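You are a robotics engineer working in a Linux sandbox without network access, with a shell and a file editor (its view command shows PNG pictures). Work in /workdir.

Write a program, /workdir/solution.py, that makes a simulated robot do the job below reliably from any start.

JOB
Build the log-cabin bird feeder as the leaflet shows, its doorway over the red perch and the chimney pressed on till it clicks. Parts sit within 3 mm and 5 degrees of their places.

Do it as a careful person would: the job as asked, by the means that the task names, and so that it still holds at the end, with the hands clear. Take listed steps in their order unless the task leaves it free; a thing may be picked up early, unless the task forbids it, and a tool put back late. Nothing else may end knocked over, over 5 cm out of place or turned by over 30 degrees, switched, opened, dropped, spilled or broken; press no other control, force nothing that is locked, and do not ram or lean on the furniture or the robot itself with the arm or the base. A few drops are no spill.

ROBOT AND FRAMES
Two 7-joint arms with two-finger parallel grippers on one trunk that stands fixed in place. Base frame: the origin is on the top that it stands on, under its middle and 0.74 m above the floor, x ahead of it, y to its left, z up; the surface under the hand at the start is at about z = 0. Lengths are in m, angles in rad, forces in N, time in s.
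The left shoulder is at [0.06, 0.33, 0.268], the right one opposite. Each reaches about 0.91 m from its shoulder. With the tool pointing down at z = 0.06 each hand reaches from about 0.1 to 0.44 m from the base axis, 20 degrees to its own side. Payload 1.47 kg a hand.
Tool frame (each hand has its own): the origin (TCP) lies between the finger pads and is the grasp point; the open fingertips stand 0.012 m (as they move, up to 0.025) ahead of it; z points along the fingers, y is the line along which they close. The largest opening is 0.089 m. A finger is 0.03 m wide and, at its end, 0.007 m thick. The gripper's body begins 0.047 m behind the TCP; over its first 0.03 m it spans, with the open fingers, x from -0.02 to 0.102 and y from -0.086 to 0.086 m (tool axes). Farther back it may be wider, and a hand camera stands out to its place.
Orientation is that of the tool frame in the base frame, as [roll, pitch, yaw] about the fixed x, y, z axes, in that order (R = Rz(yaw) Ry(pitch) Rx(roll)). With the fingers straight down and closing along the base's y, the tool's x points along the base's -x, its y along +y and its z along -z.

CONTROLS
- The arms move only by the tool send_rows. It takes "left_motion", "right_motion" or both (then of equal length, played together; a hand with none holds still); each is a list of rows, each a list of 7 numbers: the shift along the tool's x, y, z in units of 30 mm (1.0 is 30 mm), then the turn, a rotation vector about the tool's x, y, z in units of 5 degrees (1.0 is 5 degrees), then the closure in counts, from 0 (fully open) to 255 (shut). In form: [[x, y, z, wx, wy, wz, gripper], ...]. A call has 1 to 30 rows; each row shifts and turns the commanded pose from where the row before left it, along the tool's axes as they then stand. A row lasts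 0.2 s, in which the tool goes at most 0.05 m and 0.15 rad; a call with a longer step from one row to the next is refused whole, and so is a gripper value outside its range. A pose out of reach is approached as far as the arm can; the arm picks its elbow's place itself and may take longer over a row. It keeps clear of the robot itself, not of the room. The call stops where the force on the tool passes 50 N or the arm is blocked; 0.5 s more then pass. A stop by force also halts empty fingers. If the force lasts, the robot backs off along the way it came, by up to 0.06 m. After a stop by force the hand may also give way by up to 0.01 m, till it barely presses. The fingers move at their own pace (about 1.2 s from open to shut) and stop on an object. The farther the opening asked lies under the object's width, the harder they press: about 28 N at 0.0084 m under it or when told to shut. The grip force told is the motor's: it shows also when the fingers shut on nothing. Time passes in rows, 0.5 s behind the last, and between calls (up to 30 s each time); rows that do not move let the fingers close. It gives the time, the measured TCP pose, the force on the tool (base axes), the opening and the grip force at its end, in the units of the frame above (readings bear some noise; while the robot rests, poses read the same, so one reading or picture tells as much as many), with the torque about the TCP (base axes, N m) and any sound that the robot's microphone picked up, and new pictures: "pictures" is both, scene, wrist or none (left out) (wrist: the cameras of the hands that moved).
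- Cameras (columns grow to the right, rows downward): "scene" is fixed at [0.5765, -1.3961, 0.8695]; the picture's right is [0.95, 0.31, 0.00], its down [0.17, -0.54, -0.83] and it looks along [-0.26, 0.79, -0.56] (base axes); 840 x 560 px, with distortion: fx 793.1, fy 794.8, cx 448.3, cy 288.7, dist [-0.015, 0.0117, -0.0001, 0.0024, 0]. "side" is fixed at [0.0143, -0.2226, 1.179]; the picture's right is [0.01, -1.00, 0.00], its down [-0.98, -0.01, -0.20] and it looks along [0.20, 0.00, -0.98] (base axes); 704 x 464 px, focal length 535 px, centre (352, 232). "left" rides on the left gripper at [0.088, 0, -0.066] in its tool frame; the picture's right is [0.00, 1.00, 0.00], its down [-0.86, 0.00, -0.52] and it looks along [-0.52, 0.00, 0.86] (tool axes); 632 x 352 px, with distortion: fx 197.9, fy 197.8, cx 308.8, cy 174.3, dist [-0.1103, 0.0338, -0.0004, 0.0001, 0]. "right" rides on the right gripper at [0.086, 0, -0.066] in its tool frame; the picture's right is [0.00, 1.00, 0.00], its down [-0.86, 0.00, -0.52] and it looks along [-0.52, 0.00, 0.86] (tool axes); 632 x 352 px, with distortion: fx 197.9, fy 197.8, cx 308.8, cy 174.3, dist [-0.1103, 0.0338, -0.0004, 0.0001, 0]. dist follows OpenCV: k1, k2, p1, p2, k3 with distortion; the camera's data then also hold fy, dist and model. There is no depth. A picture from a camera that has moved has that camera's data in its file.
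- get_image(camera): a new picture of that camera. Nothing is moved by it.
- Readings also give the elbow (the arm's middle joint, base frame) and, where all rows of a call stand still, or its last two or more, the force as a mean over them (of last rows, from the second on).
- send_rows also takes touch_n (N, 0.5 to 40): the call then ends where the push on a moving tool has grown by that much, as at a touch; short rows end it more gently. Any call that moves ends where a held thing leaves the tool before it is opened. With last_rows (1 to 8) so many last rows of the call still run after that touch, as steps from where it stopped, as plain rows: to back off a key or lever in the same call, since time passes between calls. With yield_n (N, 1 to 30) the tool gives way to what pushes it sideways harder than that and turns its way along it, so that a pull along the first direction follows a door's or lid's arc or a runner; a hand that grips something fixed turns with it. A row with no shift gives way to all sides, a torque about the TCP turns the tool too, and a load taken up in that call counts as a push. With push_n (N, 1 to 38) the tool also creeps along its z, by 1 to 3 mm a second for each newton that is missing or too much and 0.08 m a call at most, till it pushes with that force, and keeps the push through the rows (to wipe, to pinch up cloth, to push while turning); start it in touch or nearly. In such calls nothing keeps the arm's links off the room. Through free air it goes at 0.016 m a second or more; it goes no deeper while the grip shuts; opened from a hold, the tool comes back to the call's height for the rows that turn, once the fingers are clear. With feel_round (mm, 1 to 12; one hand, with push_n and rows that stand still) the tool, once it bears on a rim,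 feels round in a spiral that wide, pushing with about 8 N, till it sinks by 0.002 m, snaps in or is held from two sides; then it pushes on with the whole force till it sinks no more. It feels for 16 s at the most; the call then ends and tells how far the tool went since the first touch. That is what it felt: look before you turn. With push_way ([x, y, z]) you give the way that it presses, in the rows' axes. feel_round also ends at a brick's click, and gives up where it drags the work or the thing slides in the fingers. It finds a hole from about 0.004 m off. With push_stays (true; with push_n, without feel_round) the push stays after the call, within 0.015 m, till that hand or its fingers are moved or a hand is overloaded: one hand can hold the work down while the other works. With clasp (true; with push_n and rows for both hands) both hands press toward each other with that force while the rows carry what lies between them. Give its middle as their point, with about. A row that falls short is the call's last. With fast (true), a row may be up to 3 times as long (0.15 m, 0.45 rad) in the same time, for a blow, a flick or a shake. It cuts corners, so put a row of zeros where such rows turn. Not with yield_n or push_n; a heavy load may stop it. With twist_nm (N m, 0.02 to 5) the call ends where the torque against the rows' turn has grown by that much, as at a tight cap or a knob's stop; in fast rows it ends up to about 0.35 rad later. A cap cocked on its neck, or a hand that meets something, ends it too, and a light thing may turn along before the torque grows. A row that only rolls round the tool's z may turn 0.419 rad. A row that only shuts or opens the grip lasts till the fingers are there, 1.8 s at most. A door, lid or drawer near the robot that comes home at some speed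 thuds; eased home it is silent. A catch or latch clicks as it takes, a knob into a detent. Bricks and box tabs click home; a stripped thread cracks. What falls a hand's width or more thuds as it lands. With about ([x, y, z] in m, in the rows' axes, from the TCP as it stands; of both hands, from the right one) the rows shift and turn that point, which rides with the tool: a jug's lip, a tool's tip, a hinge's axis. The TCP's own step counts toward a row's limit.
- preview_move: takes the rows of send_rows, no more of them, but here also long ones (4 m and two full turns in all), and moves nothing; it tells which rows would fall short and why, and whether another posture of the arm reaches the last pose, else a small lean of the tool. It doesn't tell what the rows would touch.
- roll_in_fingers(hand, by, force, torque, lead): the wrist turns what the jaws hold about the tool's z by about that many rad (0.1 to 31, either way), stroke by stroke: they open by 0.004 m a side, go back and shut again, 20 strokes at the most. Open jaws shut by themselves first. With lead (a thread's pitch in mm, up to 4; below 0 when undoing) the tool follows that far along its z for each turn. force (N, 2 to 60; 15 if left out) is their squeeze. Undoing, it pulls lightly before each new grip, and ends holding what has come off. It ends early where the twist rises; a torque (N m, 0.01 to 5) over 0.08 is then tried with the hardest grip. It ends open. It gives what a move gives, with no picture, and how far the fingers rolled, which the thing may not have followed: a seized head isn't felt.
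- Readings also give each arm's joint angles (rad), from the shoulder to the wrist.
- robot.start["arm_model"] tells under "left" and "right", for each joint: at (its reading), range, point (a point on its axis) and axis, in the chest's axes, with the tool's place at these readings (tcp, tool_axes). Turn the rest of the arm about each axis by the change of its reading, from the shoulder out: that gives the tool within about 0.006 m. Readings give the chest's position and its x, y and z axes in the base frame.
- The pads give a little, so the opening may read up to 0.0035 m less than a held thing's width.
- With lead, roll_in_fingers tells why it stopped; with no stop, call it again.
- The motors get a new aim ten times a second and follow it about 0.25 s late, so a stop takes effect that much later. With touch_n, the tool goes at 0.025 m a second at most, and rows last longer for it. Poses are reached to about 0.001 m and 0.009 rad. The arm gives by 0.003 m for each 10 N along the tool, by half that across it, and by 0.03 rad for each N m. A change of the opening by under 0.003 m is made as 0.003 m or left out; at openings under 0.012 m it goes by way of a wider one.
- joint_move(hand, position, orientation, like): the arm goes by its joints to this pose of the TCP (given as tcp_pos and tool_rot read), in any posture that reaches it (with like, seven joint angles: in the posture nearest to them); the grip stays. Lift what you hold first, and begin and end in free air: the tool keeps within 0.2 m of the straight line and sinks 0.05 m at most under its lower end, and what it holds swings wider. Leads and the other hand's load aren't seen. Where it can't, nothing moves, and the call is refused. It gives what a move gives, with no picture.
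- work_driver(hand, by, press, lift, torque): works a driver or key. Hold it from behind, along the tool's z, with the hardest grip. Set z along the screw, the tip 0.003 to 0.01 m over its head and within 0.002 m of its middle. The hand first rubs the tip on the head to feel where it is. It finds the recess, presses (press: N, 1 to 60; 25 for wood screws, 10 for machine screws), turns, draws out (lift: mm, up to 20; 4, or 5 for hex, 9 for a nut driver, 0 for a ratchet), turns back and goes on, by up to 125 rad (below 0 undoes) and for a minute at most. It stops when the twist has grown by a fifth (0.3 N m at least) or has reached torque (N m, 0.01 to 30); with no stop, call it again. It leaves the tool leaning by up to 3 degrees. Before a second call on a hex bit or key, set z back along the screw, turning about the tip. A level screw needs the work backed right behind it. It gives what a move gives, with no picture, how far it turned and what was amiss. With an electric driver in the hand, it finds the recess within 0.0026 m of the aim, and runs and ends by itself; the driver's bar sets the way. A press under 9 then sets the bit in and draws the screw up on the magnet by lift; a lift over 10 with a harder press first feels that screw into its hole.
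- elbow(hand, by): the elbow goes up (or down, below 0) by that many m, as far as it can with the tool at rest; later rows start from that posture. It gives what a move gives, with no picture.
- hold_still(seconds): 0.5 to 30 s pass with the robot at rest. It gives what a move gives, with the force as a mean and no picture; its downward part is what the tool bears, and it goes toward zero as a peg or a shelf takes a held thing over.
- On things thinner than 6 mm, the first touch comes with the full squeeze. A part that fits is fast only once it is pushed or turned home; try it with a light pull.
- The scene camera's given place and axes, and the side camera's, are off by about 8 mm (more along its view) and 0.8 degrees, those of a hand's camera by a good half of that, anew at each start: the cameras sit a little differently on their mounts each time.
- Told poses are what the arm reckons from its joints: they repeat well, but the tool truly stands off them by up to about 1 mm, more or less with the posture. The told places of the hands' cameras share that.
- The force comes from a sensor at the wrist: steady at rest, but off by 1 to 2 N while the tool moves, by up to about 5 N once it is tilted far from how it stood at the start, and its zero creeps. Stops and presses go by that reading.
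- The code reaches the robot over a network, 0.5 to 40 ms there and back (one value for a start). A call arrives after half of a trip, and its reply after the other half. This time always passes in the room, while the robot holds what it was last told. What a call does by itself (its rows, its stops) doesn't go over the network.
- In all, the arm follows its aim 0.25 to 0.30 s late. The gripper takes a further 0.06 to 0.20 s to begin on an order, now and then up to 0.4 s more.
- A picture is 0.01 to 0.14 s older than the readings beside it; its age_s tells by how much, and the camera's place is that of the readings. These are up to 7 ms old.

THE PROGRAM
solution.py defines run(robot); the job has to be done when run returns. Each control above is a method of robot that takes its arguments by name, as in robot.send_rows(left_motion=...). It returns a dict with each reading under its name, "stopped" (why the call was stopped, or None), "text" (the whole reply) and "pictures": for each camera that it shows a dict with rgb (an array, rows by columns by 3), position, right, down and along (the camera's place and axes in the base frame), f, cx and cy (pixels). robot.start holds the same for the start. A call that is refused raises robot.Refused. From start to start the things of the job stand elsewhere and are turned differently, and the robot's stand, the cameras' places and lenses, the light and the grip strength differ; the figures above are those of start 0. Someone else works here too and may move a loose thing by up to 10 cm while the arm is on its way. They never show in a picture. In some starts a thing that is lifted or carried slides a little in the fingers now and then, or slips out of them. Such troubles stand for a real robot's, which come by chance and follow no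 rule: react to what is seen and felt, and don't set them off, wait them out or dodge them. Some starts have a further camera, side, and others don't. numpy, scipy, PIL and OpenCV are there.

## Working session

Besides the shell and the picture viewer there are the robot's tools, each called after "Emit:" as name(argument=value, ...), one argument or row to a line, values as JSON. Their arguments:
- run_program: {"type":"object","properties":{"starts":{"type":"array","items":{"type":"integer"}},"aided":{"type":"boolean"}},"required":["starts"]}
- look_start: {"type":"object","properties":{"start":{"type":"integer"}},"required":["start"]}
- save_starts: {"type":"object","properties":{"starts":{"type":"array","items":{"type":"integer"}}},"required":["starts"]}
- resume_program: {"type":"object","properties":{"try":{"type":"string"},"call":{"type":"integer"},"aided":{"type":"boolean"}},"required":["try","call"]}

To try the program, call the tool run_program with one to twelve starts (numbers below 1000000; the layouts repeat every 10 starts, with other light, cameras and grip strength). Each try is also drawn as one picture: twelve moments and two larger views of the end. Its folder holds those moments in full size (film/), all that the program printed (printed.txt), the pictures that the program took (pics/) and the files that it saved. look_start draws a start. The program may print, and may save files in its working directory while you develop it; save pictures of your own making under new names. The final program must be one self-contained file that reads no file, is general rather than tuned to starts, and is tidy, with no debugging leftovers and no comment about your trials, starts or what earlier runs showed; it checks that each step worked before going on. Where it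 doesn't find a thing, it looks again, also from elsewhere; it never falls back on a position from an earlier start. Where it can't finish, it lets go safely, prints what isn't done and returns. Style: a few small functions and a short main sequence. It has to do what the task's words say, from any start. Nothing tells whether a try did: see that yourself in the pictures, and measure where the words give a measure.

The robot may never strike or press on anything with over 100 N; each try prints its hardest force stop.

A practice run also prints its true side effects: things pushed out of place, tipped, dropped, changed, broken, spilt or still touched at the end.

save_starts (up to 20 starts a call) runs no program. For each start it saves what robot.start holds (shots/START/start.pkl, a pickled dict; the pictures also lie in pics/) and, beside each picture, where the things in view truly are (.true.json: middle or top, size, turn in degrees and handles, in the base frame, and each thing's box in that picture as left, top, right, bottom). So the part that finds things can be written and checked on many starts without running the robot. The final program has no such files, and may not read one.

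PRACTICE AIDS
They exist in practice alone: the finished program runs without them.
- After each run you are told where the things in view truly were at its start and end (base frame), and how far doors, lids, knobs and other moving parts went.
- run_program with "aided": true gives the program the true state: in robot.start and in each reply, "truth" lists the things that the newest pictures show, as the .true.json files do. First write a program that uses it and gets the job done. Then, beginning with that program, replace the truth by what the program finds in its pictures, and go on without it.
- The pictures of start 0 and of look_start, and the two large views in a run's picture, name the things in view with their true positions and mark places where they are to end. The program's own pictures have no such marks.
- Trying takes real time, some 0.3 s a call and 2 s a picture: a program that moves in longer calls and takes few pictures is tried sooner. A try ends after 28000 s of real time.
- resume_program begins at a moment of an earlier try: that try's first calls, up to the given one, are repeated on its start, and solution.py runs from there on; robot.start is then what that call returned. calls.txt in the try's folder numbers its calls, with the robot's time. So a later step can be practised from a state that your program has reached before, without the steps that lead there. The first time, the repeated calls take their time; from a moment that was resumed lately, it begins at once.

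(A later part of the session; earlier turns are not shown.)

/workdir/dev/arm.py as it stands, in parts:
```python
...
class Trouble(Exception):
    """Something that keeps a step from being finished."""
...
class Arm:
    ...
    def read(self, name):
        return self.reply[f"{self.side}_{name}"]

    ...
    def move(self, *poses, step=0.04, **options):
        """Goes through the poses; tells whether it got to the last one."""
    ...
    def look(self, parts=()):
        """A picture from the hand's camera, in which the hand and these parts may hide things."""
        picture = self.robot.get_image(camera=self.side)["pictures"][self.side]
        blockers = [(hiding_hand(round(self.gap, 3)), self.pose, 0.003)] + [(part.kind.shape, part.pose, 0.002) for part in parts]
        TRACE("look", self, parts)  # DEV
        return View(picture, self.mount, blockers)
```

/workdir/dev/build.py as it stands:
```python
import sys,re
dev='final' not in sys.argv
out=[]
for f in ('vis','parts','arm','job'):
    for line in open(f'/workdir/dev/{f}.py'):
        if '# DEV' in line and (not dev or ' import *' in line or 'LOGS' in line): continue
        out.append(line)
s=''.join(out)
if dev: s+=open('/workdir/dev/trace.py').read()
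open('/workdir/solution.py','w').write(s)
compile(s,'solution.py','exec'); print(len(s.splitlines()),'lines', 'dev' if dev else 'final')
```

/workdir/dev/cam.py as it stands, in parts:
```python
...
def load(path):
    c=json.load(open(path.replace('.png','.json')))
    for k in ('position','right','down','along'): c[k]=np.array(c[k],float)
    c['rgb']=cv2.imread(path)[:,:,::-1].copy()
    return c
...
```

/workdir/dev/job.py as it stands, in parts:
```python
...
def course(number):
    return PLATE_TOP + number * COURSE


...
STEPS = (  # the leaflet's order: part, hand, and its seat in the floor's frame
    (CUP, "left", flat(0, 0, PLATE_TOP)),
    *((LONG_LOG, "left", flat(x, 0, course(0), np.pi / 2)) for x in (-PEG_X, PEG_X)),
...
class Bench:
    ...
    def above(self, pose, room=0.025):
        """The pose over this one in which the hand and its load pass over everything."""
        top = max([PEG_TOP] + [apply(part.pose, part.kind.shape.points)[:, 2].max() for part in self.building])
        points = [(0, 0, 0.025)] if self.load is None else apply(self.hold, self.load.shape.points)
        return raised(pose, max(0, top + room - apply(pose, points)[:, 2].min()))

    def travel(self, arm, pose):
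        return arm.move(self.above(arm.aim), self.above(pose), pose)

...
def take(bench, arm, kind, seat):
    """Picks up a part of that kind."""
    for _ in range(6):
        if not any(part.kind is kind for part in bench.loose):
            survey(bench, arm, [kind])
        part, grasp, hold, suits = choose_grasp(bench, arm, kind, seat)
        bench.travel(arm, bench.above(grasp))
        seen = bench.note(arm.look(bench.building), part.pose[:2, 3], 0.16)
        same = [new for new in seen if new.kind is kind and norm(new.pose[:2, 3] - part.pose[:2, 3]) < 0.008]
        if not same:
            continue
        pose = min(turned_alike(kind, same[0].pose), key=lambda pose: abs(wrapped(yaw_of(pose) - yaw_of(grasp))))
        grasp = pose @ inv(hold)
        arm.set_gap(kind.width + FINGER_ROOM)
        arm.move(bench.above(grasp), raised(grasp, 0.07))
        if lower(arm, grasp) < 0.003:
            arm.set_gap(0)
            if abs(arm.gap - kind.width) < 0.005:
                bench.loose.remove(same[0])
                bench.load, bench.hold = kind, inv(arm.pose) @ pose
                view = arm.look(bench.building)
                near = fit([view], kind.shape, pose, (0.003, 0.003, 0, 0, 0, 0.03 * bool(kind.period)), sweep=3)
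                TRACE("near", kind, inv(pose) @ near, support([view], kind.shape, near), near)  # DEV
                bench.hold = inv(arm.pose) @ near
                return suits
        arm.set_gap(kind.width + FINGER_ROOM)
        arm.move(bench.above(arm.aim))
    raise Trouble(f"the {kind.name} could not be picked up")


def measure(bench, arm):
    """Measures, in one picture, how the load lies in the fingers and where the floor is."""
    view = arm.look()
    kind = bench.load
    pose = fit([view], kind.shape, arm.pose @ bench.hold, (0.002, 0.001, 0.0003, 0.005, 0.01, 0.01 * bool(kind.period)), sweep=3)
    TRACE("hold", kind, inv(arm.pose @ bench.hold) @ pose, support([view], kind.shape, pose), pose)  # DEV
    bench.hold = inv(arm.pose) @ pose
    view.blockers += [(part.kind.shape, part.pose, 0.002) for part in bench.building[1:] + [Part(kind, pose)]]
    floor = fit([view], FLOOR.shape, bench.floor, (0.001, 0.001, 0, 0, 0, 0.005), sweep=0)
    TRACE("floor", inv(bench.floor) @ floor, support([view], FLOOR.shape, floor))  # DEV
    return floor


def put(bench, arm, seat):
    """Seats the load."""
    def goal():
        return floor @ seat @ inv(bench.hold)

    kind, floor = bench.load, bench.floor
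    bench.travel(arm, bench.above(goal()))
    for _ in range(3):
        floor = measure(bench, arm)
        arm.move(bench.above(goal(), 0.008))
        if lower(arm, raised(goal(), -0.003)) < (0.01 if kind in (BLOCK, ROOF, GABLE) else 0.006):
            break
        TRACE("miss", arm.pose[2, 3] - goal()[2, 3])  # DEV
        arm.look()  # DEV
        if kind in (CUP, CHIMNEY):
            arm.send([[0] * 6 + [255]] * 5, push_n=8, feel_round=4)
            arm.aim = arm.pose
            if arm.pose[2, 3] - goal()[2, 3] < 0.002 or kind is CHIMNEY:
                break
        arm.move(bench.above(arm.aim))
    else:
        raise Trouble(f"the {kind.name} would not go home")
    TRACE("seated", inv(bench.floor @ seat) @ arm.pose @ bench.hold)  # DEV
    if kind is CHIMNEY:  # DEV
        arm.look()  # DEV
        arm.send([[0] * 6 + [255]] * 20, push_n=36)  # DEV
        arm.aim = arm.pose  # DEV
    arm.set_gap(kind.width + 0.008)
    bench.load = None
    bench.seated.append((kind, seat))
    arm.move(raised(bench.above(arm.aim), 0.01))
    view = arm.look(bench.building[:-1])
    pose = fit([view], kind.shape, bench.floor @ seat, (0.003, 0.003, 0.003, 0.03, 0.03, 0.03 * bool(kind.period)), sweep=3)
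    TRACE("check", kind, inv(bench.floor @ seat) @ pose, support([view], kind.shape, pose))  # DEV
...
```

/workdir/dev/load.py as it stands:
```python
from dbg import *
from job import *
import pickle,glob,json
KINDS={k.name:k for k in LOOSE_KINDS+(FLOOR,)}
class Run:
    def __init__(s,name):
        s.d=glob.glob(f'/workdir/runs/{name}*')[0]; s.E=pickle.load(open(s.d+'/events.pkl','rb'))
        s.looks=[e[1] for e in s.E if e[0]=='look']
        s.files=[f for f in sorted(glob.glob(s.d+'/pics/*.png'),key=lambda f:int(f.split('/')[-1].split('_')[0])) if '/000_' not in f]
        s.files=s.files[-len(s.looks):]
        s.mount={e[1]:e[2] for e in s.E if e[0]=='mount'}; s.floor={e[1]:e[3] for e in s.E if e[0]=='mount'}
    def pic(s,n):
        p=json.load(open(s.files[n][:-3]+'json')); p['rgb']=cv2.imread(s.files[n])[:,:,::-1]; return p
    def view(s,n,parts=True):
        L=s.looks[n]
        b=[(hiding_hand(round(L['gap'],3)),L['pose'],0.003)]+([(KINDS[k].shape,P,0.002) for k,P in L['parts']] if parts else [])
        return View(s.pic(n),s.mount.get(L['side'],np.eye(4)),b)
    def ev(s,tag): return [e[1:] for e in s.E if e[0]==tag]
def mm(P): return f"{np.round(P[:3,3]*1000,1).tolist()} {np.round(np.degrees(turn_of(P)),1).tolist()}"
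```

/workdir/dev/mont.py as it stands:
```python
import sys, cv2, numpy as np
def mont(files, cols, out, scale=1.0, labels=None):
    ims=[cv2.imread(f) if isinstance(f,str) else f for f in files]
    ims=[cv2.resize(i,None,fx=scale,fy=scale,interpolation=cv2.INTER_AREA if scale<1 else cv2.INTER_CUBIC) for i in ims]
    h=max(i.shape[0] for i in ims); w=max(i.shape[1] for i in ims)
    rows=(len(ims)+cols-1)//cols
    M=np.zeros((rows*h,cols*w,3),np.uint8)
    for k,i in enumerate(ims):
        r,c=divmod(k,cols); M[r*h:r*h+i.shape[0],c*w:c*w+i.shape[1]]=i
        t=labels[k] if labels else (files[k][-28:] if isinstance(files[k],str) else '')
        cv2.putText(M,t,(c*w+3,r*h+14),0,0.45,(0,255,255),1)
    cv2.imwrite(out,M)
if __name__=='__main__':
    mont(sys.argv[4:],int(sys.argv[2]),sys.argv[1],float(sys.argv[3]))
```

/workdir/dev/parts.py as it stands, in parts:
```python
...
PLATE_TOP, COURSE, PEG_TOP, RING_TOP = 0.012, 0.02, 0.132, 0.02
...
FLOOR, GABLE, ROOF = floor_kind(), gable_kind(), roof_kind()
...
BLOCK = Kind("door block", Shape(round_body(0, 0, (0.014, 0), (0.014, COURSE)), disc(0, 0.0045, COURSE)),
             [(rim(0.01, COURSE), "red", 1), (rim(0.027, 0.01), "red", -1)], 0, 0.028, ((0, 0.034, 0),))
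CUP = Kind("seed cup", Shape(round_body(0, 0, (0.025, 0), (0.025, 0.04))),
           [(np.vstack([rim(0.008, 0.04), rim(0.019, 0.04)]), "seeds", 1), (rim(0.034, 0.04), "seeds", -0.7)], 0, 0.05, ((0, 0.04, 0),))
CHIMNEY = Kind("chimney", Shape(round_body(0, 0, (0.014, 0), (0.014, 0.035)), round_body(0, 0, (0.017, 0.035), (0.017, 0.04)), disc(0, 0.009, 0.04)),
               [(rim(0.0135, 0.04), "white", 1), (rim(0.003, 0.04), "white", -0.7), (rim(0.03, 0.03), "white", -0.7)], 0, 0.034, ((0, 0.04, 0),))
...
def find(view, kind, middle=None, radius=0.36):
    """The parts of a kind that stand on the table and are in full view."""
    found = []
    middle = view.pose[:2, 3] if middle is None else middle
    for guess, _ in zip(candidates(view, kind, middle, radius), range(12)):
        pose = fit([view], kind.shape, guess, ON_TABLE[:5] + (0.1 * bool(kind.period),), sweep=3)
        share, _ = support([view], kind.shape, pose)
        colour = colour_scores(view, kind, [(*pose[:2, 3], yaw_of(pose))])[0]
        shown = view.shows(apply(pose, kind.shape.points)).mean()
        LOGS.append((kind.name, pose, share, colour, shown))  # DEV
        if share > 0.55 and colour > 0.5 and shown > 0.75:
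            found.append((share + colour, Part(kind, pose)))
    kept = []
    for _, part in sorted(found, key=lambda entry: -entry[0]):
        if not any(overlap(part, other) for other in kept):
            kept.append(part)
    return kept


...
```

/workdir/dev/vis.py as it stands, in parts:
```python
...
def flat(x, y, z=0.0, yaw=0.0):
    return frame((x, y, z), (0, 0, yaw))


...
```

```bash
cd /workdir; sed -n '/^step/,$p' runs/011_start0/log.txt | cut -c1-420 | sed -n '6,26p'; python3 - <<'EOF'
import cv2,glob,sys
sys.path.insert(0,'dev')
from mont import mont
F=sorted(glob.glob('runs/011_start0/film/*'))
print([f.split('/')[-1] for f in F], cv2.imread(F[0]).shape)
P=sorted(glob.glob('runs/011_start0/pics/*left.png'))[-8:]
ims=[cv2.resize(cv2.imread(f)[140:290,240:390],None,fx=2,fy=2,interpolation=cv2.INTER_CUBIC) for f in (P[1],P[2],P[4],P[5])]
mont(ims,4,'v/a.png',1,['']*4)
EOF
```

```text
 grasp seed cup(331,216,0,0) [331.0, 216.0, 40.0] [149.7, -100.0, -0.0] 0.4857 True 0.0135 0.0131
  69.4 l n3  p[0.3312, 0.2164, 0.1821, -1.175, 0.002, 0.0016] F[0.0, -0.2, -0.3] T[0.03, -0.01, 0.02] gap 0.0888 0.1   off [-0.3, -0.3, -0.1] [0.1, 0.1, -0.2]
  look#16 left
  seen [long log(271,125,0,2) door block(257,221,0,0) door block(200,208,0,0)] n=16
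 grasp seed cup(331,216,0,0) [331.0, 216.0, 40.0] [149.7, -100.0, -0.0] 0.4857 True 0.0136 0.0131
  71.9 l n3  p[0.3312, 0.2164, 0.1821, -1.175, 0.002, 0.0016] F[-0.2, -0.3, -0.2] T[0.04, -0.03, 0.01] gap 0.0888 0.0   off [-0.3, -0.3, -0.1] [0.1, 0.1, -0.2]
  look#17 left
  seen [seed cup(334,219,0,0) long log(271,125,0,2) long log(244,57,0,6) door block(257,221,0,0) door block(200,208,0,0)] n=16
  74.3 l n1  p[0.3312, 0.2164, 0.1821, -1.183, 0.002, 0.0026] F[-0.2, -0.2, -0.2] T[0.03, -0.04, 0.01] gap 0.062 0.1  
  75.4 l n3  p[0.333, 0.2192, 0.1108, -1.183, -0.005, -0.0066] F[-0.3, -0.4, -0.4] T[0.06, -0.06, 0.01] gap 0.062 0.0   off [-0.3, 0.7, -0.8] [-0.4, -0.3, 0.3]
  79.0 l n15 {'touch_n': 4} p[0.3336, 0.2192, 0.0401, -1.182, -0.003, 0.0016] F[-0.4, -0.2, -0.1] T[0.02, -0.08, 0.0] gap 0.062 0.1   off [-0.1, 0.2, -0.1] [0.1, -0.2, 0.2]
  80.9 l n1  p[0.3334, 0.2185, 0.0401, -1.178, 0.004, 0.0006] F[0.1, -0.3, 0.4] T[0.03, -0.02, 0.01] gap 0.0496 27.0  
  look#18 left
 near seed cup [1.8, -1.0, 0.0] [0.0, 0.0, -0.0] [0.4894 47] [333.6, 217.2, 0.0] [0.0, 0.0, -67.5]
  84.9 l n17  p[0.305, -0.2596, 0.1977, -1.567, 0.007, 0.0036] F[-0.4, -0.3, -1.0] T[0.04, -0.05, 0.0] gap 0.0496 27.4   off [0.9, 0.0, -0.6] [0.2, 0.2, -0.3]
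  look#19 left
 hold seed cup [-2.2, 0.7, 0.0] [-0.0, -0.6, -0.0] [0.5957 47] [305.4, -258.8, 157.6] [-0.5, -0.7, -89.8]
 floor [0.4, 0.5, 0.0] [0.0, 0.0, 0.2] [0.9160 381]
  85.8 l n1  p[0.3052, -0.2609, 0.1808, -1.567, -0.001, 0.0016] F[-0.4, 0.0, -1.0] T[0.01, -0.08, 0.0] gap 0.0496 27.3   off [0.0, -0.5, -0.8] [0.0, 0.3, -0.1]
  91.8 l n27 {'touch_n': 4} p[0.3054, -0.2597, 0.0558, -1.567, -0.001, 0.0016] F[-0.5, 0.3, 0.5] T[0.04, -0.03, 0.0] gap 0.0496 27.3 stopped in row 27 (left hand): TOUCH' 
 miss 0.0038
['00_0s.png', '01_16s.png', '02_21s.png', '03_35s.png', '04_55s.png', '05_65s.png', '06_79s.png', '07_85s.png', '08_106s.png', '09_131s.png', '10_139s.png', '11_149s.png'] (400, 640, 3)
```

View /workdir/v/a.png

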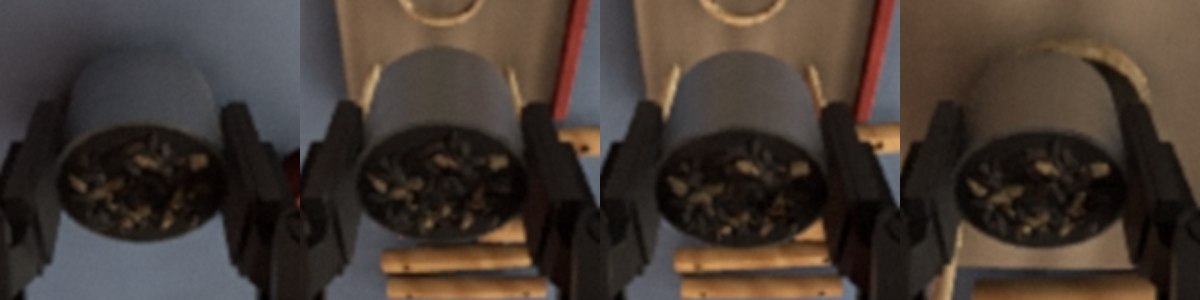

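```bash
cd /workdir; sed -n '/^step/,$p' runs/011_start0/log.txt | cut -c1-520 | sed -n '27,48p'
```

```text
  look#20 left
  106.2 l n5 {'push_n': 8, 'feel_round': 4} p[0.2958, -0.2569, 0.0543, -1.573, 0.014, 0.0086] F[1.0, -6.7, 6.0] T[-0.11, -0.05, 0.02] gap 0.0496 27.3  ['the left tool went since the first touch: [-0.0097, 0.0037, -0.0016]']
  107.5 l n4  p[0.2964, -0.2534, 0.1901, -1.571, -0.006, 0.0036] F[-0.5, -0.3, -0.5] T[0.05, -0.07, 0.01] gap 0.0496 26.5   off [-3.6, -0.5, 7.4] [-0.3, -1.1, -0.1]
  look#21 left
 hold seed cup [-0.9, -0.3, -0.0] [0.0, -0.4, 0.0] [0.8542 48] [296.5, -251.2, 150.0] [-0.2, -0.4, -90.0]
 floor [0.3, 1.8, 0.0] [0.0, 0.0, -0.4] [0.2883 385]
  108.4 l n1  p[0.3046, -0.2611, 0.1804, -1.573, -0.012, 0.0006] F[-0.3, 0.1, -0.6] T[-0.01, -0.07, 0.01] gap 0.0496 26.6   off [0.3, 0.3, -0.4] [-0.0, 0.1, -0.3]
  114.2 l n27 {'touch_n': 4} p[0.3052, -0.262, 0.0604, -1.573, -0.01, 0.0016] F[-0.4, -0.4, 0.5] T[-0.01, -0.07, 0.0] gap 0.0496 26.8 stopped in row 27 (left hand): TOUCH' 
 miss 0.0084
  look#22 left
  131.4 l n5 {'push_n': 8, 'feel_round': 4} p[0.3034, -0.2626, 0.0598, -1.59, -0.003, 0.0056] F[-1.4, -0.8, 9.0] T[-0.04, -0.04, 0.03] gap 0.0496 26.8  ['the left tool went since the first touch: [-0.0019, 0.0003, -0.0006]']
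  132.8 l n4  p[0.3047, -0.2608, 0.1901, -1.578, -0.014, 0.0016] F[-0.5, -0.1, -1.2] T[0.01, -0.08, 0.01] gap 0.0496 26.1   off [-1.8, -1.2, 7.3] [-0.2, -0.6, -0.7]
  look#23 left
 hold seed cup [-0.4, -0.0, 0.0] [-0.0, -0.7, -0.0] [0.8542 48] [304.7, -257.9, 150.1] [-0.5, -0.5, -90.4]
 floor [0.3, 0.9, 0.0] [0.0, 0.0, -0.4] [0.3159 383]
  133.6 l n1  p[0.3055, -0.2618, 0.1806, -1.578, -0.019, -0.0016] F[-0.6, -0.3, -0.4] T[0.04, -0.11, 0.0] gap 0.0496 26.1   off [-0.7, -0.6, -0.6] [-0.2, 0.4, -0.0]
  139.4 l n27 {'touch_n': 4} p[0.3056, -0.2615, 0.06, -1.578, -0.028, -0.0036] F[0.0, -0.4, 0.5] T[0.04, -0.07, 0.01] gap 0.0496 26.5 stopped in row 27 (left hand): TOUCH' 
 miss 0.0080
  look#24 left
  147.8 l n5 {'push_n': 8, 'feel_round': 4} p[0.3129, -0.2579, 0.0595, -1.578, -0.026, -0.0016] F[-1.0, 2.3, 8.3] T[0.14, -0.07, 0.04] gap 0.0496 26.8  ['the left tool went since the first touch: [0.0074, 0.0045, -0.0004]']
  149.3 l n4  p[0.3125, -0.2571, 0.1924, -1.578, -0.028, -0.0036] F[-0.5, -0.4, -0.2] T[0.05, -0.1, 0.0] gap 0.0496 26.8   off [-0.7, 0.4, 4.7] [-0.1, -0.1, -0.0]
```

```bash
cd /workdir; python3 - <<'EOF'
p='/workdir/dev/job.py'; s=open(p).read()
a=s.index('        if kind in (CUP, CHIMNEY):\n'); b=s.index('        arm.move(bench.above(arm.aim))\n    else:')
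s=s[:a]+s[b:]
s=s.replace("< (0.01 if kind in (BLOCK, ROOF, GABLE) else 0.006):","< (0.02 if kind in (ROOF, GABLE, CHIMNEY) else 0.012):")
s=s.replace("(0.001, 0.001, 0, 0, 0, 0.005), sweep=0)","(0.003, 0.003, 0, 0, 0, 0.02), sweep=3)")
s=s.replace("        floor = measure(bench, arm)\n","        floor = bench.floor = measure(bench, arm)\n")
s=s.replace('''    if kind is CHIMNEY:  # DEV
        arm.look()  # DEV
''','''    arm.look(bench.building)  # DEV
    if kind is CHIMNEY:  # DEV
''')
open(p,'w').write(s)
EOF
python3 dev/build.py
```

```text
833 lines dev
```

Emit:
run_program(
  starts=[0],
)

```text
start 0: the program ran to its end; ended at 187 s after 115 calls; force stops 0; side effects: bf short1 is still touched; picture: runs/012_start0/film.png
truly, at the start (base frame, m): long log middle [0.25, -0.108, 0.01], turned 5.0 degrees; long log middle [0.273, -0.049, 0.01], turned -2.0 degrees; long log middle [0.251, 0.007, 0.01], turned -2.0 degrees; long log middle [0.273, 0.059, 0.01], turned 6.0 degrees; long log middle [0.27, 0.124, 0.01], turned 2.0 degrees; short log middle [0.166, -0.48, 0.01], turned -108.0 degrees; short log middle [0.244, -0.483, 0.01], turned -83.0 degrees; short log middle [0.159, -0.65, 0.01], turned -101.0 degrees; short log middle [0.234, -0.679, 0.01], turned -92.0 degrees; door block middle [0.199, 0.208, 0.01], turned -84.0 degrees; feeder gable middle [0.383, -0.661, 0.035], turned -90.0 degrees; door block middle [0.256, 0.221, 0.01], turned -97.0 degrees; feeder gable middle [0.46, -0.722, 0.035], turned -75.0 degrees; seed cup middle [0.331, 0.218, 0.02], turned -71.0 degrees; feeder roof middle [0.379, -0.496, 0.047], turned -88.0 degrees; feeder chimney middle [0.497, 0.172, 0.02], turned -170.0 degrees
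truly, at the end (base frame, m): long log middle [0.255, -0.26, 0.026], turned -90.0 degrees; long log middle [0.355, -0.262, 0.026], turned -90.0 degrees; long log middle [0.251, 0.007, 0.01], turned -2.0 degrees; long log middle [0.273, 0.059, 0.01], turned 6.0 degrees; long log middle [0.27, 0.124, 0.01], turned 2.0 degrees; short log middle [0.166, -0.48, 0.01], turned -108.0 degrees; short log middle [0.306, -0.192, 0.168], turned 0.0 degrees; short log middle [0.159, -0.65, 0.01], turned -101.0 degrees; short log middle [0.234, -0.679, 0.01], turned -92.0 degrees; door block middle [0.199, 0.208, 0.01], turned -84.0 degrees; feeder gable middle [0.383, -0.661, 0.035], turned -90.0 degrees; door block middle [0.256, 0.221, 0.01], turned -97.0 degrees; feeder gable middle [0.46, -0.722, 0.035], turned -75.0 degrees; seed cup middle [0.312, -0.189, 0.036], turned 88.0 degrees; feeder roof middle [0.379, -0.496, 0.047], turned -88.0 degrees; feeder chimney middle [0.497, 0.172, 0.02], turned -170.0 degrees
Not done: the short log would not go home
cpu 27 looks 41
```

```bash
cd /workdir; sed -n '/^step/,$p' runs/012_start0/log.txt | grep -v '^  [0-9].*off [^T]*$\|seen' | cut -c1-230 | sed 's/ T\[[^]]*\]//; s/stopped in//' | head -70
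```

```text
step seed cup [0.0, 0.0, 12.0] [-0.0, -0.0, -90.0]
 grasp seed cup(331,216,0,0) [331.2, 216.1, 40.0] [149.7, -100.0, -0.0] 0.4860 True 0.0150 0.0131
  look#15 left
 grasp seed cup(331,216,0,0) [331.2, 216.1, 40.0] [149.7, -100.0, -0.0] 0.4860 True 0.0136 0.0131
  look#16 left
 grasp seed cup(331,216,0,0) [331.2, 216.1, 40.0] [149.7, -100.0, -0.0] 0.4860 True 0.0137 0.0131
  look#17 left
 grasp seed cup(331,216,0,0) [331.2, 216.1, 40.0] [149.7, -100.0, -0.0] 0.4860 True 0.0135 0.0131
  look#18 left
  79.0 l n1  p[0.3311, 0.2163, 0.1817, -1.176, -0.002, -0.0006] F[0.1, 0.0, 0.0] gap 0.062 0.0  
  85.2 l n1  p[0.3305, 0.2192, 0.0402, -1.177, 0.005, 0.0036] F[-0.1, 0.0, 0.1] gap 0.0496 27.2  
  look#19 left
 near seed cup [3.3, -0.1, 0.0] [0.0, 0.0, -0.0] [0.5106 47] [330.9, 216.6, 0.0] [0.0, 0.0, -67.5]
  89.6 l n17  p[0.305, -0.258, 0.1976, -1.571, 0.005, 0.0046] F[-0.7, -0.5, -0.3] gap 0.0228 1.5  row 17 (left hand): the held thing left the tool; the commanded pose is now the measured one ['heard: 
  look#20 left
 hold seed cup [0.1, -0.3, -0.0] [0.0, 0.0, 0.0] [0.3548 31] [304.1, -260.7, 157.4] [0.1, -0.0, -90.1]
 floor [0.4, 0.7, 0.0] [0.0, 0.0, 0.2] [0.9515 392]
 seated [0.9, 0.3, -4.7] [-0.1, -0.1, -0.2]
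  look#21 left
  98.2 l n1  p[0.3063, -0.2577, 0.0474, -1.569, 0.007, 0.0016] F[-0.4, -0.3, -0.1] gap 0.0588 0.0  
  look#22 left
 check seed cup [7.0, 0.4, -0.3] [-0.0, 2.5, 0.0] [0.6607 56]
step long log [-50.0, 0.0, 12.0] [-0.0, -0.0, -90.0]
 grasp long log(251,-109,0,5) [285.7, -105.7, 30.0] [-178.5, -7.6, -17.9] 0.2147 True 0.0112 -0.0018
  look#23 left
  106.8 l n1  p[0.2856, -0.1068, 0.1813, 0.083, 0.197, -0.0016] F[-0.4, -0.4, 0.0] gap 0.0356 0.1  
  113.1 l n1  p[0.2858, -0.1042, 0.0299, 0.089, 0.201, 0.0026] F[-0.5, -0.6, 0.2] gap 0.0244 28.1  
  look#24 left
 near long log [-1.3, -0.1, 0.0] [0.0, 0.0, -0.1] [0.8158 76] [249.6, -107.6, 0.0] [0.0, 0.0, 4.9]
  look#25 left
 hold long log [0.1, 0.1, -0.0] [-0.0, -0.0, 0.0] [0.8667 75] [255.7, -260.6, 157.1] [0.1, 0.1, -89.6]
 floor [-0.2, -0.1, 0.0] [0.0, 0.0, 0.1] [0.8800 200]
  124.6 l n27 {'touch_n': 4} p[0.2561, -0.2954, 0.0458, -1.562, 0.202, 0.0056] F[-0.5, -0.3, 0.5] gap 0.0244 27.6  row 27 (left hand): TOUCH' 
 seated [-0.6, 0.8, 3.9] [0.1, -0.1, 0.2]
  look#26 left
  125.8 l n1  p[0.256, -0.2954, 0.0457, -1.562, 0.202, 0.0036] F[-0.5, -0.4, 0.2] gap 0.0324 0.0  
  look#27 left
 check long log [0.1, -0.7, -4.2] [0.1, 0.7, 0.1] [0.7857 112]
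step long log [50.0, 0.0, 12.0] [-0.0, -0.0, -90.0]
 grasp long log(274,-50,0,177) [308.9, -51.8, 30.0] [178.7, -5.0, 17.9] 0.2592 True 0.0119 -0.0018
  look#28 left
  134.2 l n1  p[0.309, -0.0515, 0.1809, -0.054, 0.201, -0.0036] F[-0.4, -0.3, -0.1] gap 0.0364 0.1  
  140.2 l n1  p[0.3102, -0.0506, 0.0297, -0.024, 0.197, 0.0016] F[-0.5, -0.3, 0.5] gap 0.0244 28.5  
  look#29 left
 near long log [-1.2, 0.6, 0.0] [0.0, 0.0, 0.3] [0.8553 76] [273.3, -49.5, 0.0] [0.0, 0.0, -1.1]
  look#30 left
 hold long log [0.3, -0.4, 0.0] [0.0, -0.1, 0.1] [0.7632 76] [354.4, -259.1, 157.4] [0.0, -0.2, -89.8]
 floor [-0.3, -0.6, 0.0] [0.0, 0.0, -0.0] [0.9461 204]
  151.4 l n27 {'touch_n': 4} p[0.355, -0.2976, 0.0454, -1.573, 0.195, 0.0056] F[-0.4, 0.4, -0.2] gap 0.0244 27.3  row 27 (left hand): TOUCH' 
 seated [0.8, 0.2, 3.8] [0.2, -0.0, 0.1]
  look#31 left
  152.6 l n1  p[0.3552, -0.2977, 0.0454, -1.572, 0.196, 0.0076] F[-0.3, -0.2, 0.1] gap 0.0324 0.0  
  look#32 left
 check long log [1.1, -0.9, -3.7] [0.1, 1.2, -0.5] [0.7642 123]
step short log [0.0, 70.0, 32.0] [0.0, 0.0, 0.0]
 grasp short log(245,-484,0,97) [245.3, -484.3, 28.0] [135.1, -118.9, -0.0] 0.2540 True 0.0108 0.0080
  look#33 right
  163.2 r n1  p[0.2454, -0.4843, 0.1824, -1.44, 0.002, -0.0016] F[-0.1, -0.2, 0.0] gap 0.036 0.1  
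  170.1 r n1  p[0.2447, -0.4835, 0.0284, -1.448, 0.002, -0.0016] F[-0.4, 0.6, 1.2] gap 0.0244 28.4  
  look#34 right
 near short log [-1.1, -0.1, 0.0] [0.0, 0.0, -0.1] [0.8244 131] [244.4, -482.3, 0.0] [0.0, 0.0, -82.9]
  look#35 right
 hold short log [0.4, -0.3, 0.0] [0.0, -0.4, -0.0] [0.8864 132] [304.0, -190.1, 157.5] [0.3, -0.5, 0.3]
 floor [0.0, -1.0, 0.0] [0.0, 0.0, -0.0] [0.8385 291]
  179.6 r n23 {'touch_n': 4} p[0.3059, -0.1913, 0.084, 0.004, -0.003, 0.0006] F[-0.4, 0.4, 0.7] gap 0.0244 27.7  row 20 (right hand): TOUCH' 
 miss 0.0236
  look#36 right
  look#37 right
 hold short log [0.1, 0.4, -0.1] [0.0, -0.3, -0.1] [0.9000 130] [303.7, -192.0, 157.2] [0.1, -0.3, 0.2]
 floor [0.2, -0.1, 0.0] [0.0, 0.0, -0.4] [0.7739 283]
```

```bash
cd /workdir; cat > dev/show.py <<'EOF'
import sys
from load import *
r=Run(sys.argv[1]); ns=[int(a) for a in sys.argv[4:]]
mont([r.files[n] for n in ns],int(sys.argv[2]),'/workdir/v/a.png',float(sys.argv[3]),[str(n) for n in ns])
EOF
cd dev; python3 show.py 012_start0 3 0.7 19 20 22 23 24 25 27 28 29 30 33 35
```

```text
(no output)
```

View /workdir/v/a.png

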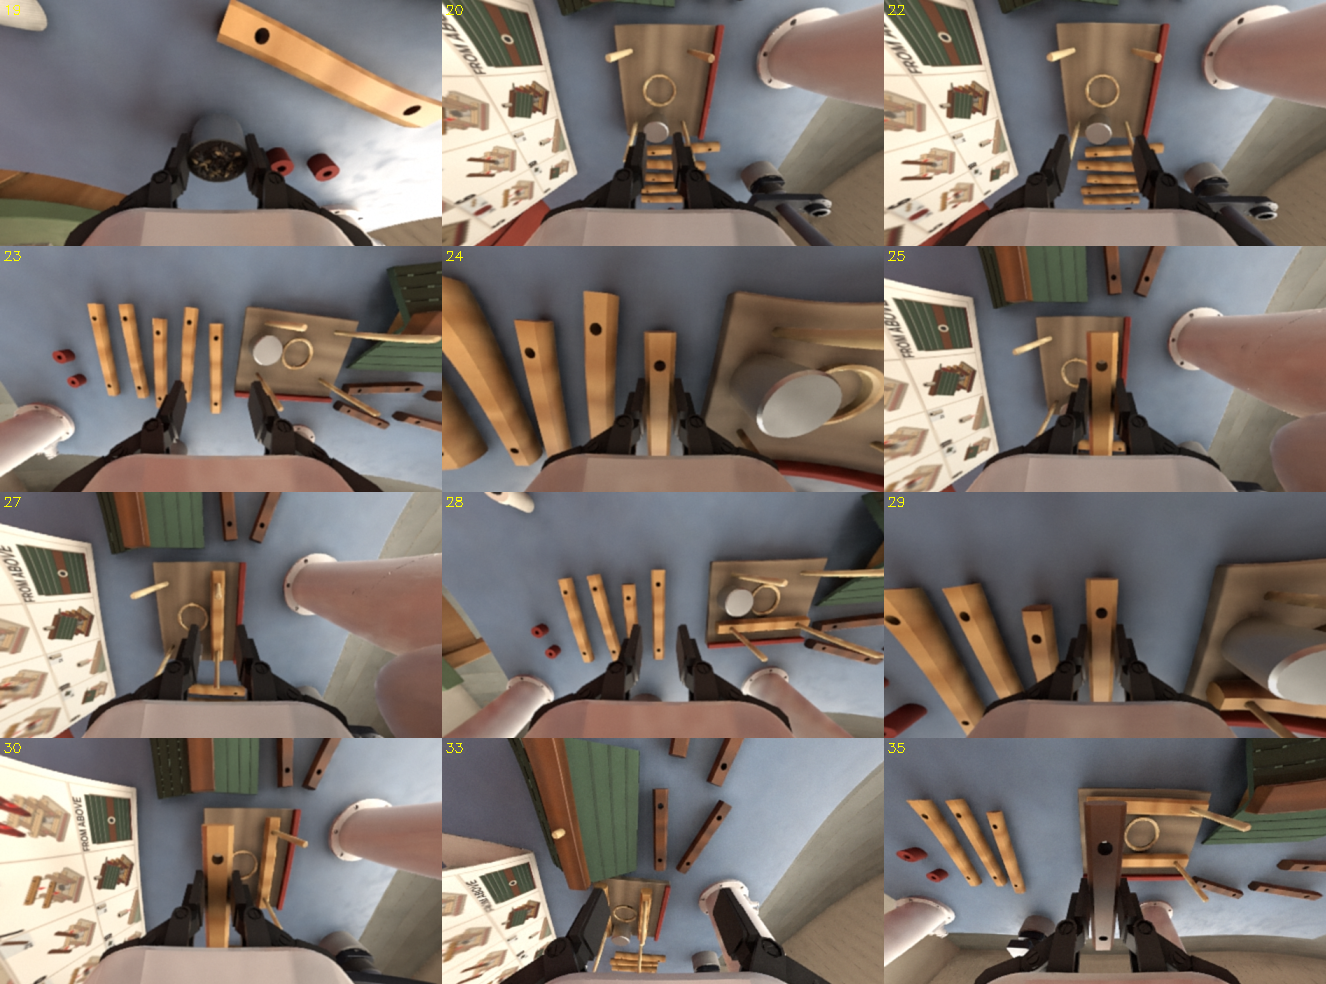

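```bash
cd /workdir; python3 -c "
import pickle
E=pickle.load(open('runs/012_start0/events.pkl','rb'))
for e in E:
    if e[0]=='text' and 'left the tool' in e[1]: print([l for l in e[1].splitlines() if not l.startswith(('right','chest'))])
"; cat runs/012_start0/printed.txt | tail -5; sed -n '/^step/,$p' runs/012_start0/log.txt | grep seen | head -5 | cut -c1-200
```

```text
['time: 89.6', 'left_tcp_pos: [0.305, -0.258, 0.1976]', 'left_tool_rot: [-3.137, -0.005, -1.571]', 'left_wrist_force: [-0.7, -0.5, -0.3]', 'left_torque: [0.05, -0.08, 0.0]', 'left_finger_gap: 0.0228', 'left_grasp_force: 1.5', 'left_joint angles: [1.7, 0.761, -0.831, 1.264, 0.55, 1.339, -0.679]', 'left_elbow: [0.0691, 0.0988, 0.456]', "left joints allow a turn about the tool's z of: [2.618, -3.84]", 'heard: thud', 'stopped in row 17 (left hand): the held thing left the tool; the commanded pose is now the measured one']
Not done: the short log would not go home
cpu 27 looks 41
  seen [long log(271,124,0,2) door block(201,208,0,0) door block(257,221,0,0)] n=16
  seen [long log(271,124,0,2) door block(257,221,0,0) door block(201,208,0,0)] n=16
  seen [long log(271,124,0,2) door block(257,221,0,0) door block(201,208,0,0)] n=16
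  seen [seed cup(330,220,0,0) long log(271,124,0,2) door block(257,221,0,0) door block(201,208,0,0)] n=16
  seen [long log(251,-107,0,5)] n=15
```

```bash
cd /workdir; python3 - <<'EOF'
p='/workdir/dev/job.py'; s=open(p).read()
s=s.replace("return PLATE_TOP + number * COURSE","return 0.016 + number * COURSE").replace('flat(0, 0, PLATE_TOP)),','flat(0, 0, 0.016)),')
s=s.replace('''    bench.travel(arm, bench.above(goal()))
''','''    bench.travel(arm, bench.above(goal()))
    if arm.gap < kind.width - 0.005:
        arm.look()
        raise Trouble("lost " + kind.name)
''')
s=s.replace("< (0.02 if kind in (ROOF, GABLE, CHIMNEY) else 0.012):","< (0.02 if kind in (ROOF, GABLE, CHIMNEY) else 0.012 if kind is BLOCK else 0.0055):")
open(p,'w').write(s)
p='/workdir/dev/parts.py'; s=open(p).read()
s=s.replace("if share > 0.55 and","if share > (0.35 if kind is CUP else 0.5) and")
open(p,'w').write(s)
EOF
python3 dev/build.py
```

```text
836 lines dev
```

Emit:
run_program(
  starts=[1,3,6],
)

```text
start 1: the program ran to its end; ended at 237 s after 147 calls; force stops 0; side effects: bf block0 is still touched; picture: runs/013_start1/film.png
truly, at the start (base frame, m): long log middle [0.315, -0.096, 0.01], turned 0.0 degrees; long log middle [0.294, -0.041, 0.01], turned -2.0 degrees; long log middle [0.209, 0.006, 0.01], turned 1.0 degrees; long log middle [0.276, 0.063, 0.01], turned 7.0 degrees; long log middle [0.277, 0.131, 0.01], turned -1.0 degrees; short log middle [0.175, -0.457, 0.01], turned -91.0 degrees; short log middle [0.26, -0.482, 0.01], turned -90.0 degrees; short log middle [0.083, -0.563, 0.01], turned -122.0 degrees; short log middle [0.181, -0.676, 0.01], turned -99.0 degrees; door block middle [0.104, 0.132, 0.01], turned -87.0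 degrees; feeder gable middle [0.386, -0.651, 0.035], turned -88.0 degrees; door block middle [0.281, 0.214, 0.01], turned -106.0 degrees; feeder gable middle [0.392, -0.721, 0.035], turned -99.0 degrees; seed cup middle [0.436, 0.099, 0.02], turned -102.0 degrees; feeder roof middle [0.387, -0.499, 0.047], turned -87.0 degrees; feeder chimney middle [0.348, 0.184, 0.02], turned -170.0 degrees
truly, at the end (base frame, m): long log middle [0.254, -0.26, 0.026], turned -90.0 degrees; long log middle [0.354, -0.259, 0.026], turned -90.0 degrees; long log middle [0.209, 0.006, 0.01], turned 1.0 degrees; long log middle [0.276, 0.063, 0.01], turned 7.0 degrees; long log middle [0.277, 0.131, 0.01], turned -1.0 degrees; short log middle [0.175, -0.457, 0.01], turned -91.0 degrees; short log middle [0.305, -0.19, 0.046], turned 0.0 degrees; short log middle [0.304, -0.329, 0.046], turned 0.0 degrees; short log middle [0.181, -0.676, 0.01], turned -99.0 degrees; door block middle [0.217, -0.214, 0.166], turned -107.0 degrees; feeder gable middle [0.386, -0.651, 0.035], turned -88.0 degrees; door block middle [0.281, 0.214, 0.01], turned -106.0 degrees; feeder gable middle [0.392, -0.721, 0.035], turned -99.0 degrees; seed cup middle [0.305, -0.26, 0.036], turned -125.0 degrees; feeder roof middle [0.387, -0.499, 0.047], turned -87.0 degrees; feeder chimney middle [0.348, 0.184, 0.02], turned -170.0 degrees
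Not done: the door block would not go home
cpu 27 looks 50

start 3: the program ran to its end; ended at 256 s after 161 calls; force stops 0; side effects: none; picture: runs/013_start3/film.png
truly, at the start (base frame, m): long log middle [0.295, -0.107, 0.01], turned 8.0 degrees; long log middle [0.302, -0.044, 0.01], turned 2.0 degrees; long log middle [0.292, 0.013, 0.01], turned 3.0 degrees; long log middle [0.296, 0.068, 0.01], turned 0.0 degrees; long log middle [0.261, 0.124, 0.01], turned -5.0 degrees; short log middle [0.162, -0.464, 0.01], turned -74.0 degrees; short log middle [0.234, -0.465, 0.01], turned -87.0 degrees; short log middle [0.155, -0.634, 0.01], turned -108.0 degrees; short log middle [0.239, -0.654, 0.01], turned -95.0 degrees; door block middle [0.192, 0.214, 0.01], turned -71.0 degrees; feeder gable middle [0.365, -0.654, 0.035], turned -86.0 degrees; door block middle [0.274, 0.201, 0.01], turned -81.0 degrees; feeder gable middle [0.402, -0.712, 0.035], turned -98.0 degrees; seed cup middle [0.341, 0.222, 0.02], turned -82.0 degrees; feeder roof middle [0.4, -0.509, 0.047], turned -94.0 degrees; feeder chimney middle [0.505, 0.051, 0.02], turned -166.0 degrees
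truly, at the end (base frame, m): long log middle [0.255, -0.258, 0.026], turned -90.0 degrees; long log middle [0.354, -0.258, 0.026], turned -90.0 degrees; long log middle [0.292, 0.013, 0.01], turned 3.0 degrees; long log middle [0.296, 0.068, 0.01], turned 0.0 degrees; long log middle [0.261, 0.124, 0.01], turned -5.0 degrees; short log middle [0.162, -0.464, 0.01], turned -74.0 degrees; short log middle [0.305, -0.19, 0.046], turned 0.0 degrees; short log middle [0.155, -0.634, 0.01], turned -108.0 degrees; short log middle [0.304, -0.329, 0.046], turned -1.0 degrees; door block middle [0.192, 0.214, 0.01], turned -71.0 degrees; feeder gable middle [0.365, -0.654, 0.035], turned -86.0 degrees; door block middle [0.254, -0.329, 0.066], turned -112.0 degrees; feeder gable middle [0.402, -0.712, 0.035], turned -98.0 degrees; seed cup middle [0.305, -0.258, 0.036], turned -105.0 degrees; feeder roof middle [0.4, -0.509, 0.047], turned -94.0 degrees; feeder chimney middle [0.505, 0.051, 0.02], turned -166.0 degrees
Not done: no door block is in reach
cpu 32 looks 53

start 6: the program ran to its end; ended at 251 s after 167 calls; force stops 0; side effects: none; picture: runs/013_start6/film.png
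truly, at the start (base frame, m): long log middle [0.256, -0.108, 0.01], turned 6.0 degrees; long log middle [0.24, -0.046, 0.01], turned 5.0 degrees; long log middle [0.309, 0.015, 0.01], turned 3.0 degrees; long log middle [0.282, 0.06, 0.01], turned 0.0 degrees; long log middle [0.19, 0.12, 0.01], turned -2.0 degrees; short log middle [0.16, -0.472, 0.01], turned -96.0 degrees; short log middle [0.274, -0.473, 0.01], turned -92.0 degrees; short log middle [0.162, -0.661, 0.01], turned -76.0 degrees; short log middle [0.241, -0.704, 0.01], turned -88.0 degrees; door block middle [0.093, 0.069, 0.01], turned -117.0 degrees; feeder gable middle [0.405, -0.653, 0.035], turned -85.0 degrees; door block middle [0.272, 0.182, 0.01], turned -96.0 degrees; feeder gable middle [0.377, -0.715, 0.035], turned -103.0 degrees; seed cup middle [0.34, 0.213, 0.02], turned -76.0 degrees; feeder roof middle [0.41, -0.498, 0.047], turned -90.0 degrees; feeder chimney middle [0.326, 0.12, 0.02], turned 170.0 degrees
truly, at the end (base frame, m): long log middle [0.257, -0.259, 0.026], turned -90.0 degrees; long log middle [0.356, -0.259, 0.026], turned -90.0 degrees; long log middle [0.309, 0.015, 0.01], turned 3.0 degrees; long log middle [0.282, 0.06, 0.01], turned 0.0 degrees; long log middle [0.19, 0.12, 0.01], turned -2.0 degrees; short log middle [0.16, -0.472, 0.01], turned -96.0 degrees; short log middle [0.306, -0.19, 0.046], turned 0.0 degrees; short log middle [0.306, -0.329, 0.046], turned 0.0 degrees; short log middle [0.241, -0.704, 0.01], turned -88.0 degrees; door block middle [0.093, 0.069, 0.01], turned -117.0 degrees; feeder gable middle [0.405, -0.653, 0.035], turned -85.0 degrees; door block middle [0.257, -0.329, 0.066], turned -111.0 degrees; feeder gable middle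 [0.377, -0.715, 0.035], turned -103.0 degrees; seed cup middle [0.306, -0.26, 0.036], turned -99.0 degrees; feeder roof middle [0.41, -0.498, 0.047], turned -90.0 degrees; feeder chimney middle [0.326, 0.12, 0.02], turned 170.0 degrees
Not done: no door block is in reach
cpu 29 looks 52
```

```bash
cd /workdir; cat > dev/lg.sh <<'EOF'
#!/bin/bash
# lg.sh run first-step [last-step] : compact log
awk -v a=$2 -v b=${3:-99} '/^step/{n++} n>=a && n<=b' /workdir/runs/$1*/log.txt | grep -v '^  [0-9].* off [^T]*$' | grep -v "^  [0-9.]* [lr] n1  p.* gap [0-9.]* 0\.[0-9]  $" | sed -E 's/ T\[[^]]*\]//; s/stopped in //; s/\((left|right) hand\): //; s/\.0([],])/\1/g; s/, /,/g; s/\[-?0,-?0,-?0\]//g' | awk '/look#/{printf "%s", $1; next} {print}' | cut -c1-${W:-200}
EOF
chmod +x dev/lg.sh; dev/lg.sh 013_start1 6 | head -24; echo; dev/lg.sh 013_start3 6 | tail -14
```

```text
step door block [-50,-70,56] [-0,-0,-90]
 grasp door block(104,131,0,0) [103.6,131,34] [149.7,-100,-0] 0.4474 True 0.0332 0.0060
look#42  seen [door block(104,132,0,0)] n=11
  223.3 l n1  p[0.1043,0.1316,0.0344,-1.175,-0.002,-0.0006] F[0,0.1,0] gap 0.0259 28.0  
look#43 near door block [0.2,-0.1,0]  [0.6667 48] [103.8,131.6,0] [0,0,-67.5]
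look#44 hold door block [0.4,0,0] [0,0.1,0] [0.6250 48] [216.8,-215.6,156.4] [-0.1,0.2,-84.7]
 floor [0.3,-0.5,0] [0,0,0.2] [0.8638 235]
  228.5 l n30 {'touch_n': 4} p[0.2176,-0.2155,0.1908,-1.476,-0.002,-0.0046] F[-0.2,0.4,-0.2] gap 0.0259 27.6  
 miss 0.1004
look#45look#46 hold door block [0,-0.1,0] [0,0.1,-0] [0.5625 48] [217,-215.8,156.4] [-0.1,0.3,-84.7]
 floor [0.1,-0.1,0]  [0.9000 230]
  231.7 l n30 {'touch_n': 4} p[0.2176,-0.2155,0.1908,-1.476,-0.002,-0.0046] F[0,0.2,-0.3] gap 0.0259 27.5  
 miss 0.1004
look#47look#48 hold door block [0,0.1,0] [-0,0.1,0] [0.5833 48] [217.1,-215.8,156.5] [-0,0.3,-84.7]
 floor   [0.9000 230]
  235.0 l n30 {'touch_n': 4} p[0.2176,-0.2155,0.1908,-1.476,-0.002,-0.0046] F[-0.2,0.1,-0.2] gap 0.0259 27.7  
 miss 0.1005
look#49

look#45 near door block [-0.3,-0.1,0]  [0.6875 48] [305.4,263.5,0] [0,0,-67.5]
look#46 hold door block [-0.1,-0.1,0.1] [0,0.1,0] [0.7500 48] [252.7,-330.3,154.7] [0.2,0,-89.8]
 floor [1,-0.5,0]  [0.7148 291]
  242.4 l n18 {'touch_n': 4} p[0.2545,-0.3313,0.1516,-1.567,0.004,-0.0004] F[-0.2,0,0] gap 0.0261 28.0 row 6 TOUCH' 
 miss 0.0619
look#47look#48 hold door block [0.6,0.1,0] [-0,0.1,0] [0.7917 48] [253.8,-331.2,155.7] [0,-0.1,-89.8]
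 floor [-0.1,0.7,0] [0,0,-0.3] [0.7122 278]
  246.2 l n18 {'touch_n': 4} p[0.2541,-0.3298,0.162,-1.578,0.005,0.0016] F[-0.1,-0.1,0.3] gap 0.0261 28.0 row 5 TOUCH' 
 miss 0.0723
look#49look#50 hold door block [-0.6,-0,0]  [0.7500 48] [253.4,-328.9,157.8] [0.3,0.3,-90.4]
 floor [-0.6,0.6,0] [0,0,-0.1] [0.7073 287]
 seated [1.3,0.5,0.2] [0.1,-0.1,-0.1]
look#51look#52 check door block [0,0.7,-1.4]  [0.8621 29]
step door block [-50,70,56] [-0,-0,-90]
```

```bash
cd /workdir; awk '/^step/{n++} n==6' runs/013_start1/log.txt | sed -n '9,12p' | cut -c1-600; python3 -c "
import pickle
E=pickle.load(open('runs/013_start1/events.pkl','rb'))
T=[e[1] for e in E if e[0]=='text']
print(T[-1])
"; ls runs/013_start1/film | tail -2; python3 dev/mont.py v/a.png 2 1 $(ls runs/013_start1/film/* | tail -2)
```

```text
  223.3 l n1  p[0.1043, 0.1316, 0.0344, -1.175, -0.002, -0.0006] F[0.0, 0.1, 0.0] T[-0.01, 0.0, 0.0] gap 0.0259 28.0  
  look#43 left
 near door block [0.2, -0.1, 0.0] [0.0, 0.0, -0.0] [0.6667 48] [103.8, 131.6, 0.0] [0.0, 0.0, -67.5]
  226.8 l n18  p[0.2173, -0.2154, 0.1908, -1.476, -0.002, -0.0046] F[0.0, -0.2, -0.2] T[0.03, -0.01, -0.01] gap 0.0259 27.9   off [-113.4, 36.8, 0.8] [-0.2, 0.0, -5.7]
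time: 236.6
left_tcp_pos: [0.2176, -0.2155, 0.1908]
left_tool_rot: [3.137, 0.002, -1.476]
left_wrist_force: [-0.4, 0.2, -0.1]
left_torque: [-0.03, -0.06, 0.0]
left_finger_gap: 0.0259
left_grasp_force: 28.3
left_joint angles: [1.836, 0.435, -0.656, 1.676, 0.291, 1.134, -0.377]
left_elbow: [0.0489, 0.1658, 0.516]
right_tcp_pos: [0.1994, -0.6498, 0.2796]
right_tool_rot: [3.137, 0.0, -1.573]
right_wrist_force: [0.3, 0.2, 0.0]
right_torque: [-0.04, 0.06, 0.0]
right_finger_gap: 0.0319
right_grasp_force: 0.0
right_joint angles: [-1.157, -0.436, 0.0, 2.314, -0.003, 1.267, 0.417]
right_elbow: [0.0291, -0.2601, 0.5561]
left joints allow a turn about the tool's z of: [0.175, -1.396]
chest position: [0.0001, -0.0, 0.2681]
chest axes: [[1.0, 0.0, 0.0], [0.0, 1.0, 0.0], [0.0, 0.0, 1.0]]
10_207s.png
11_237s.png
```

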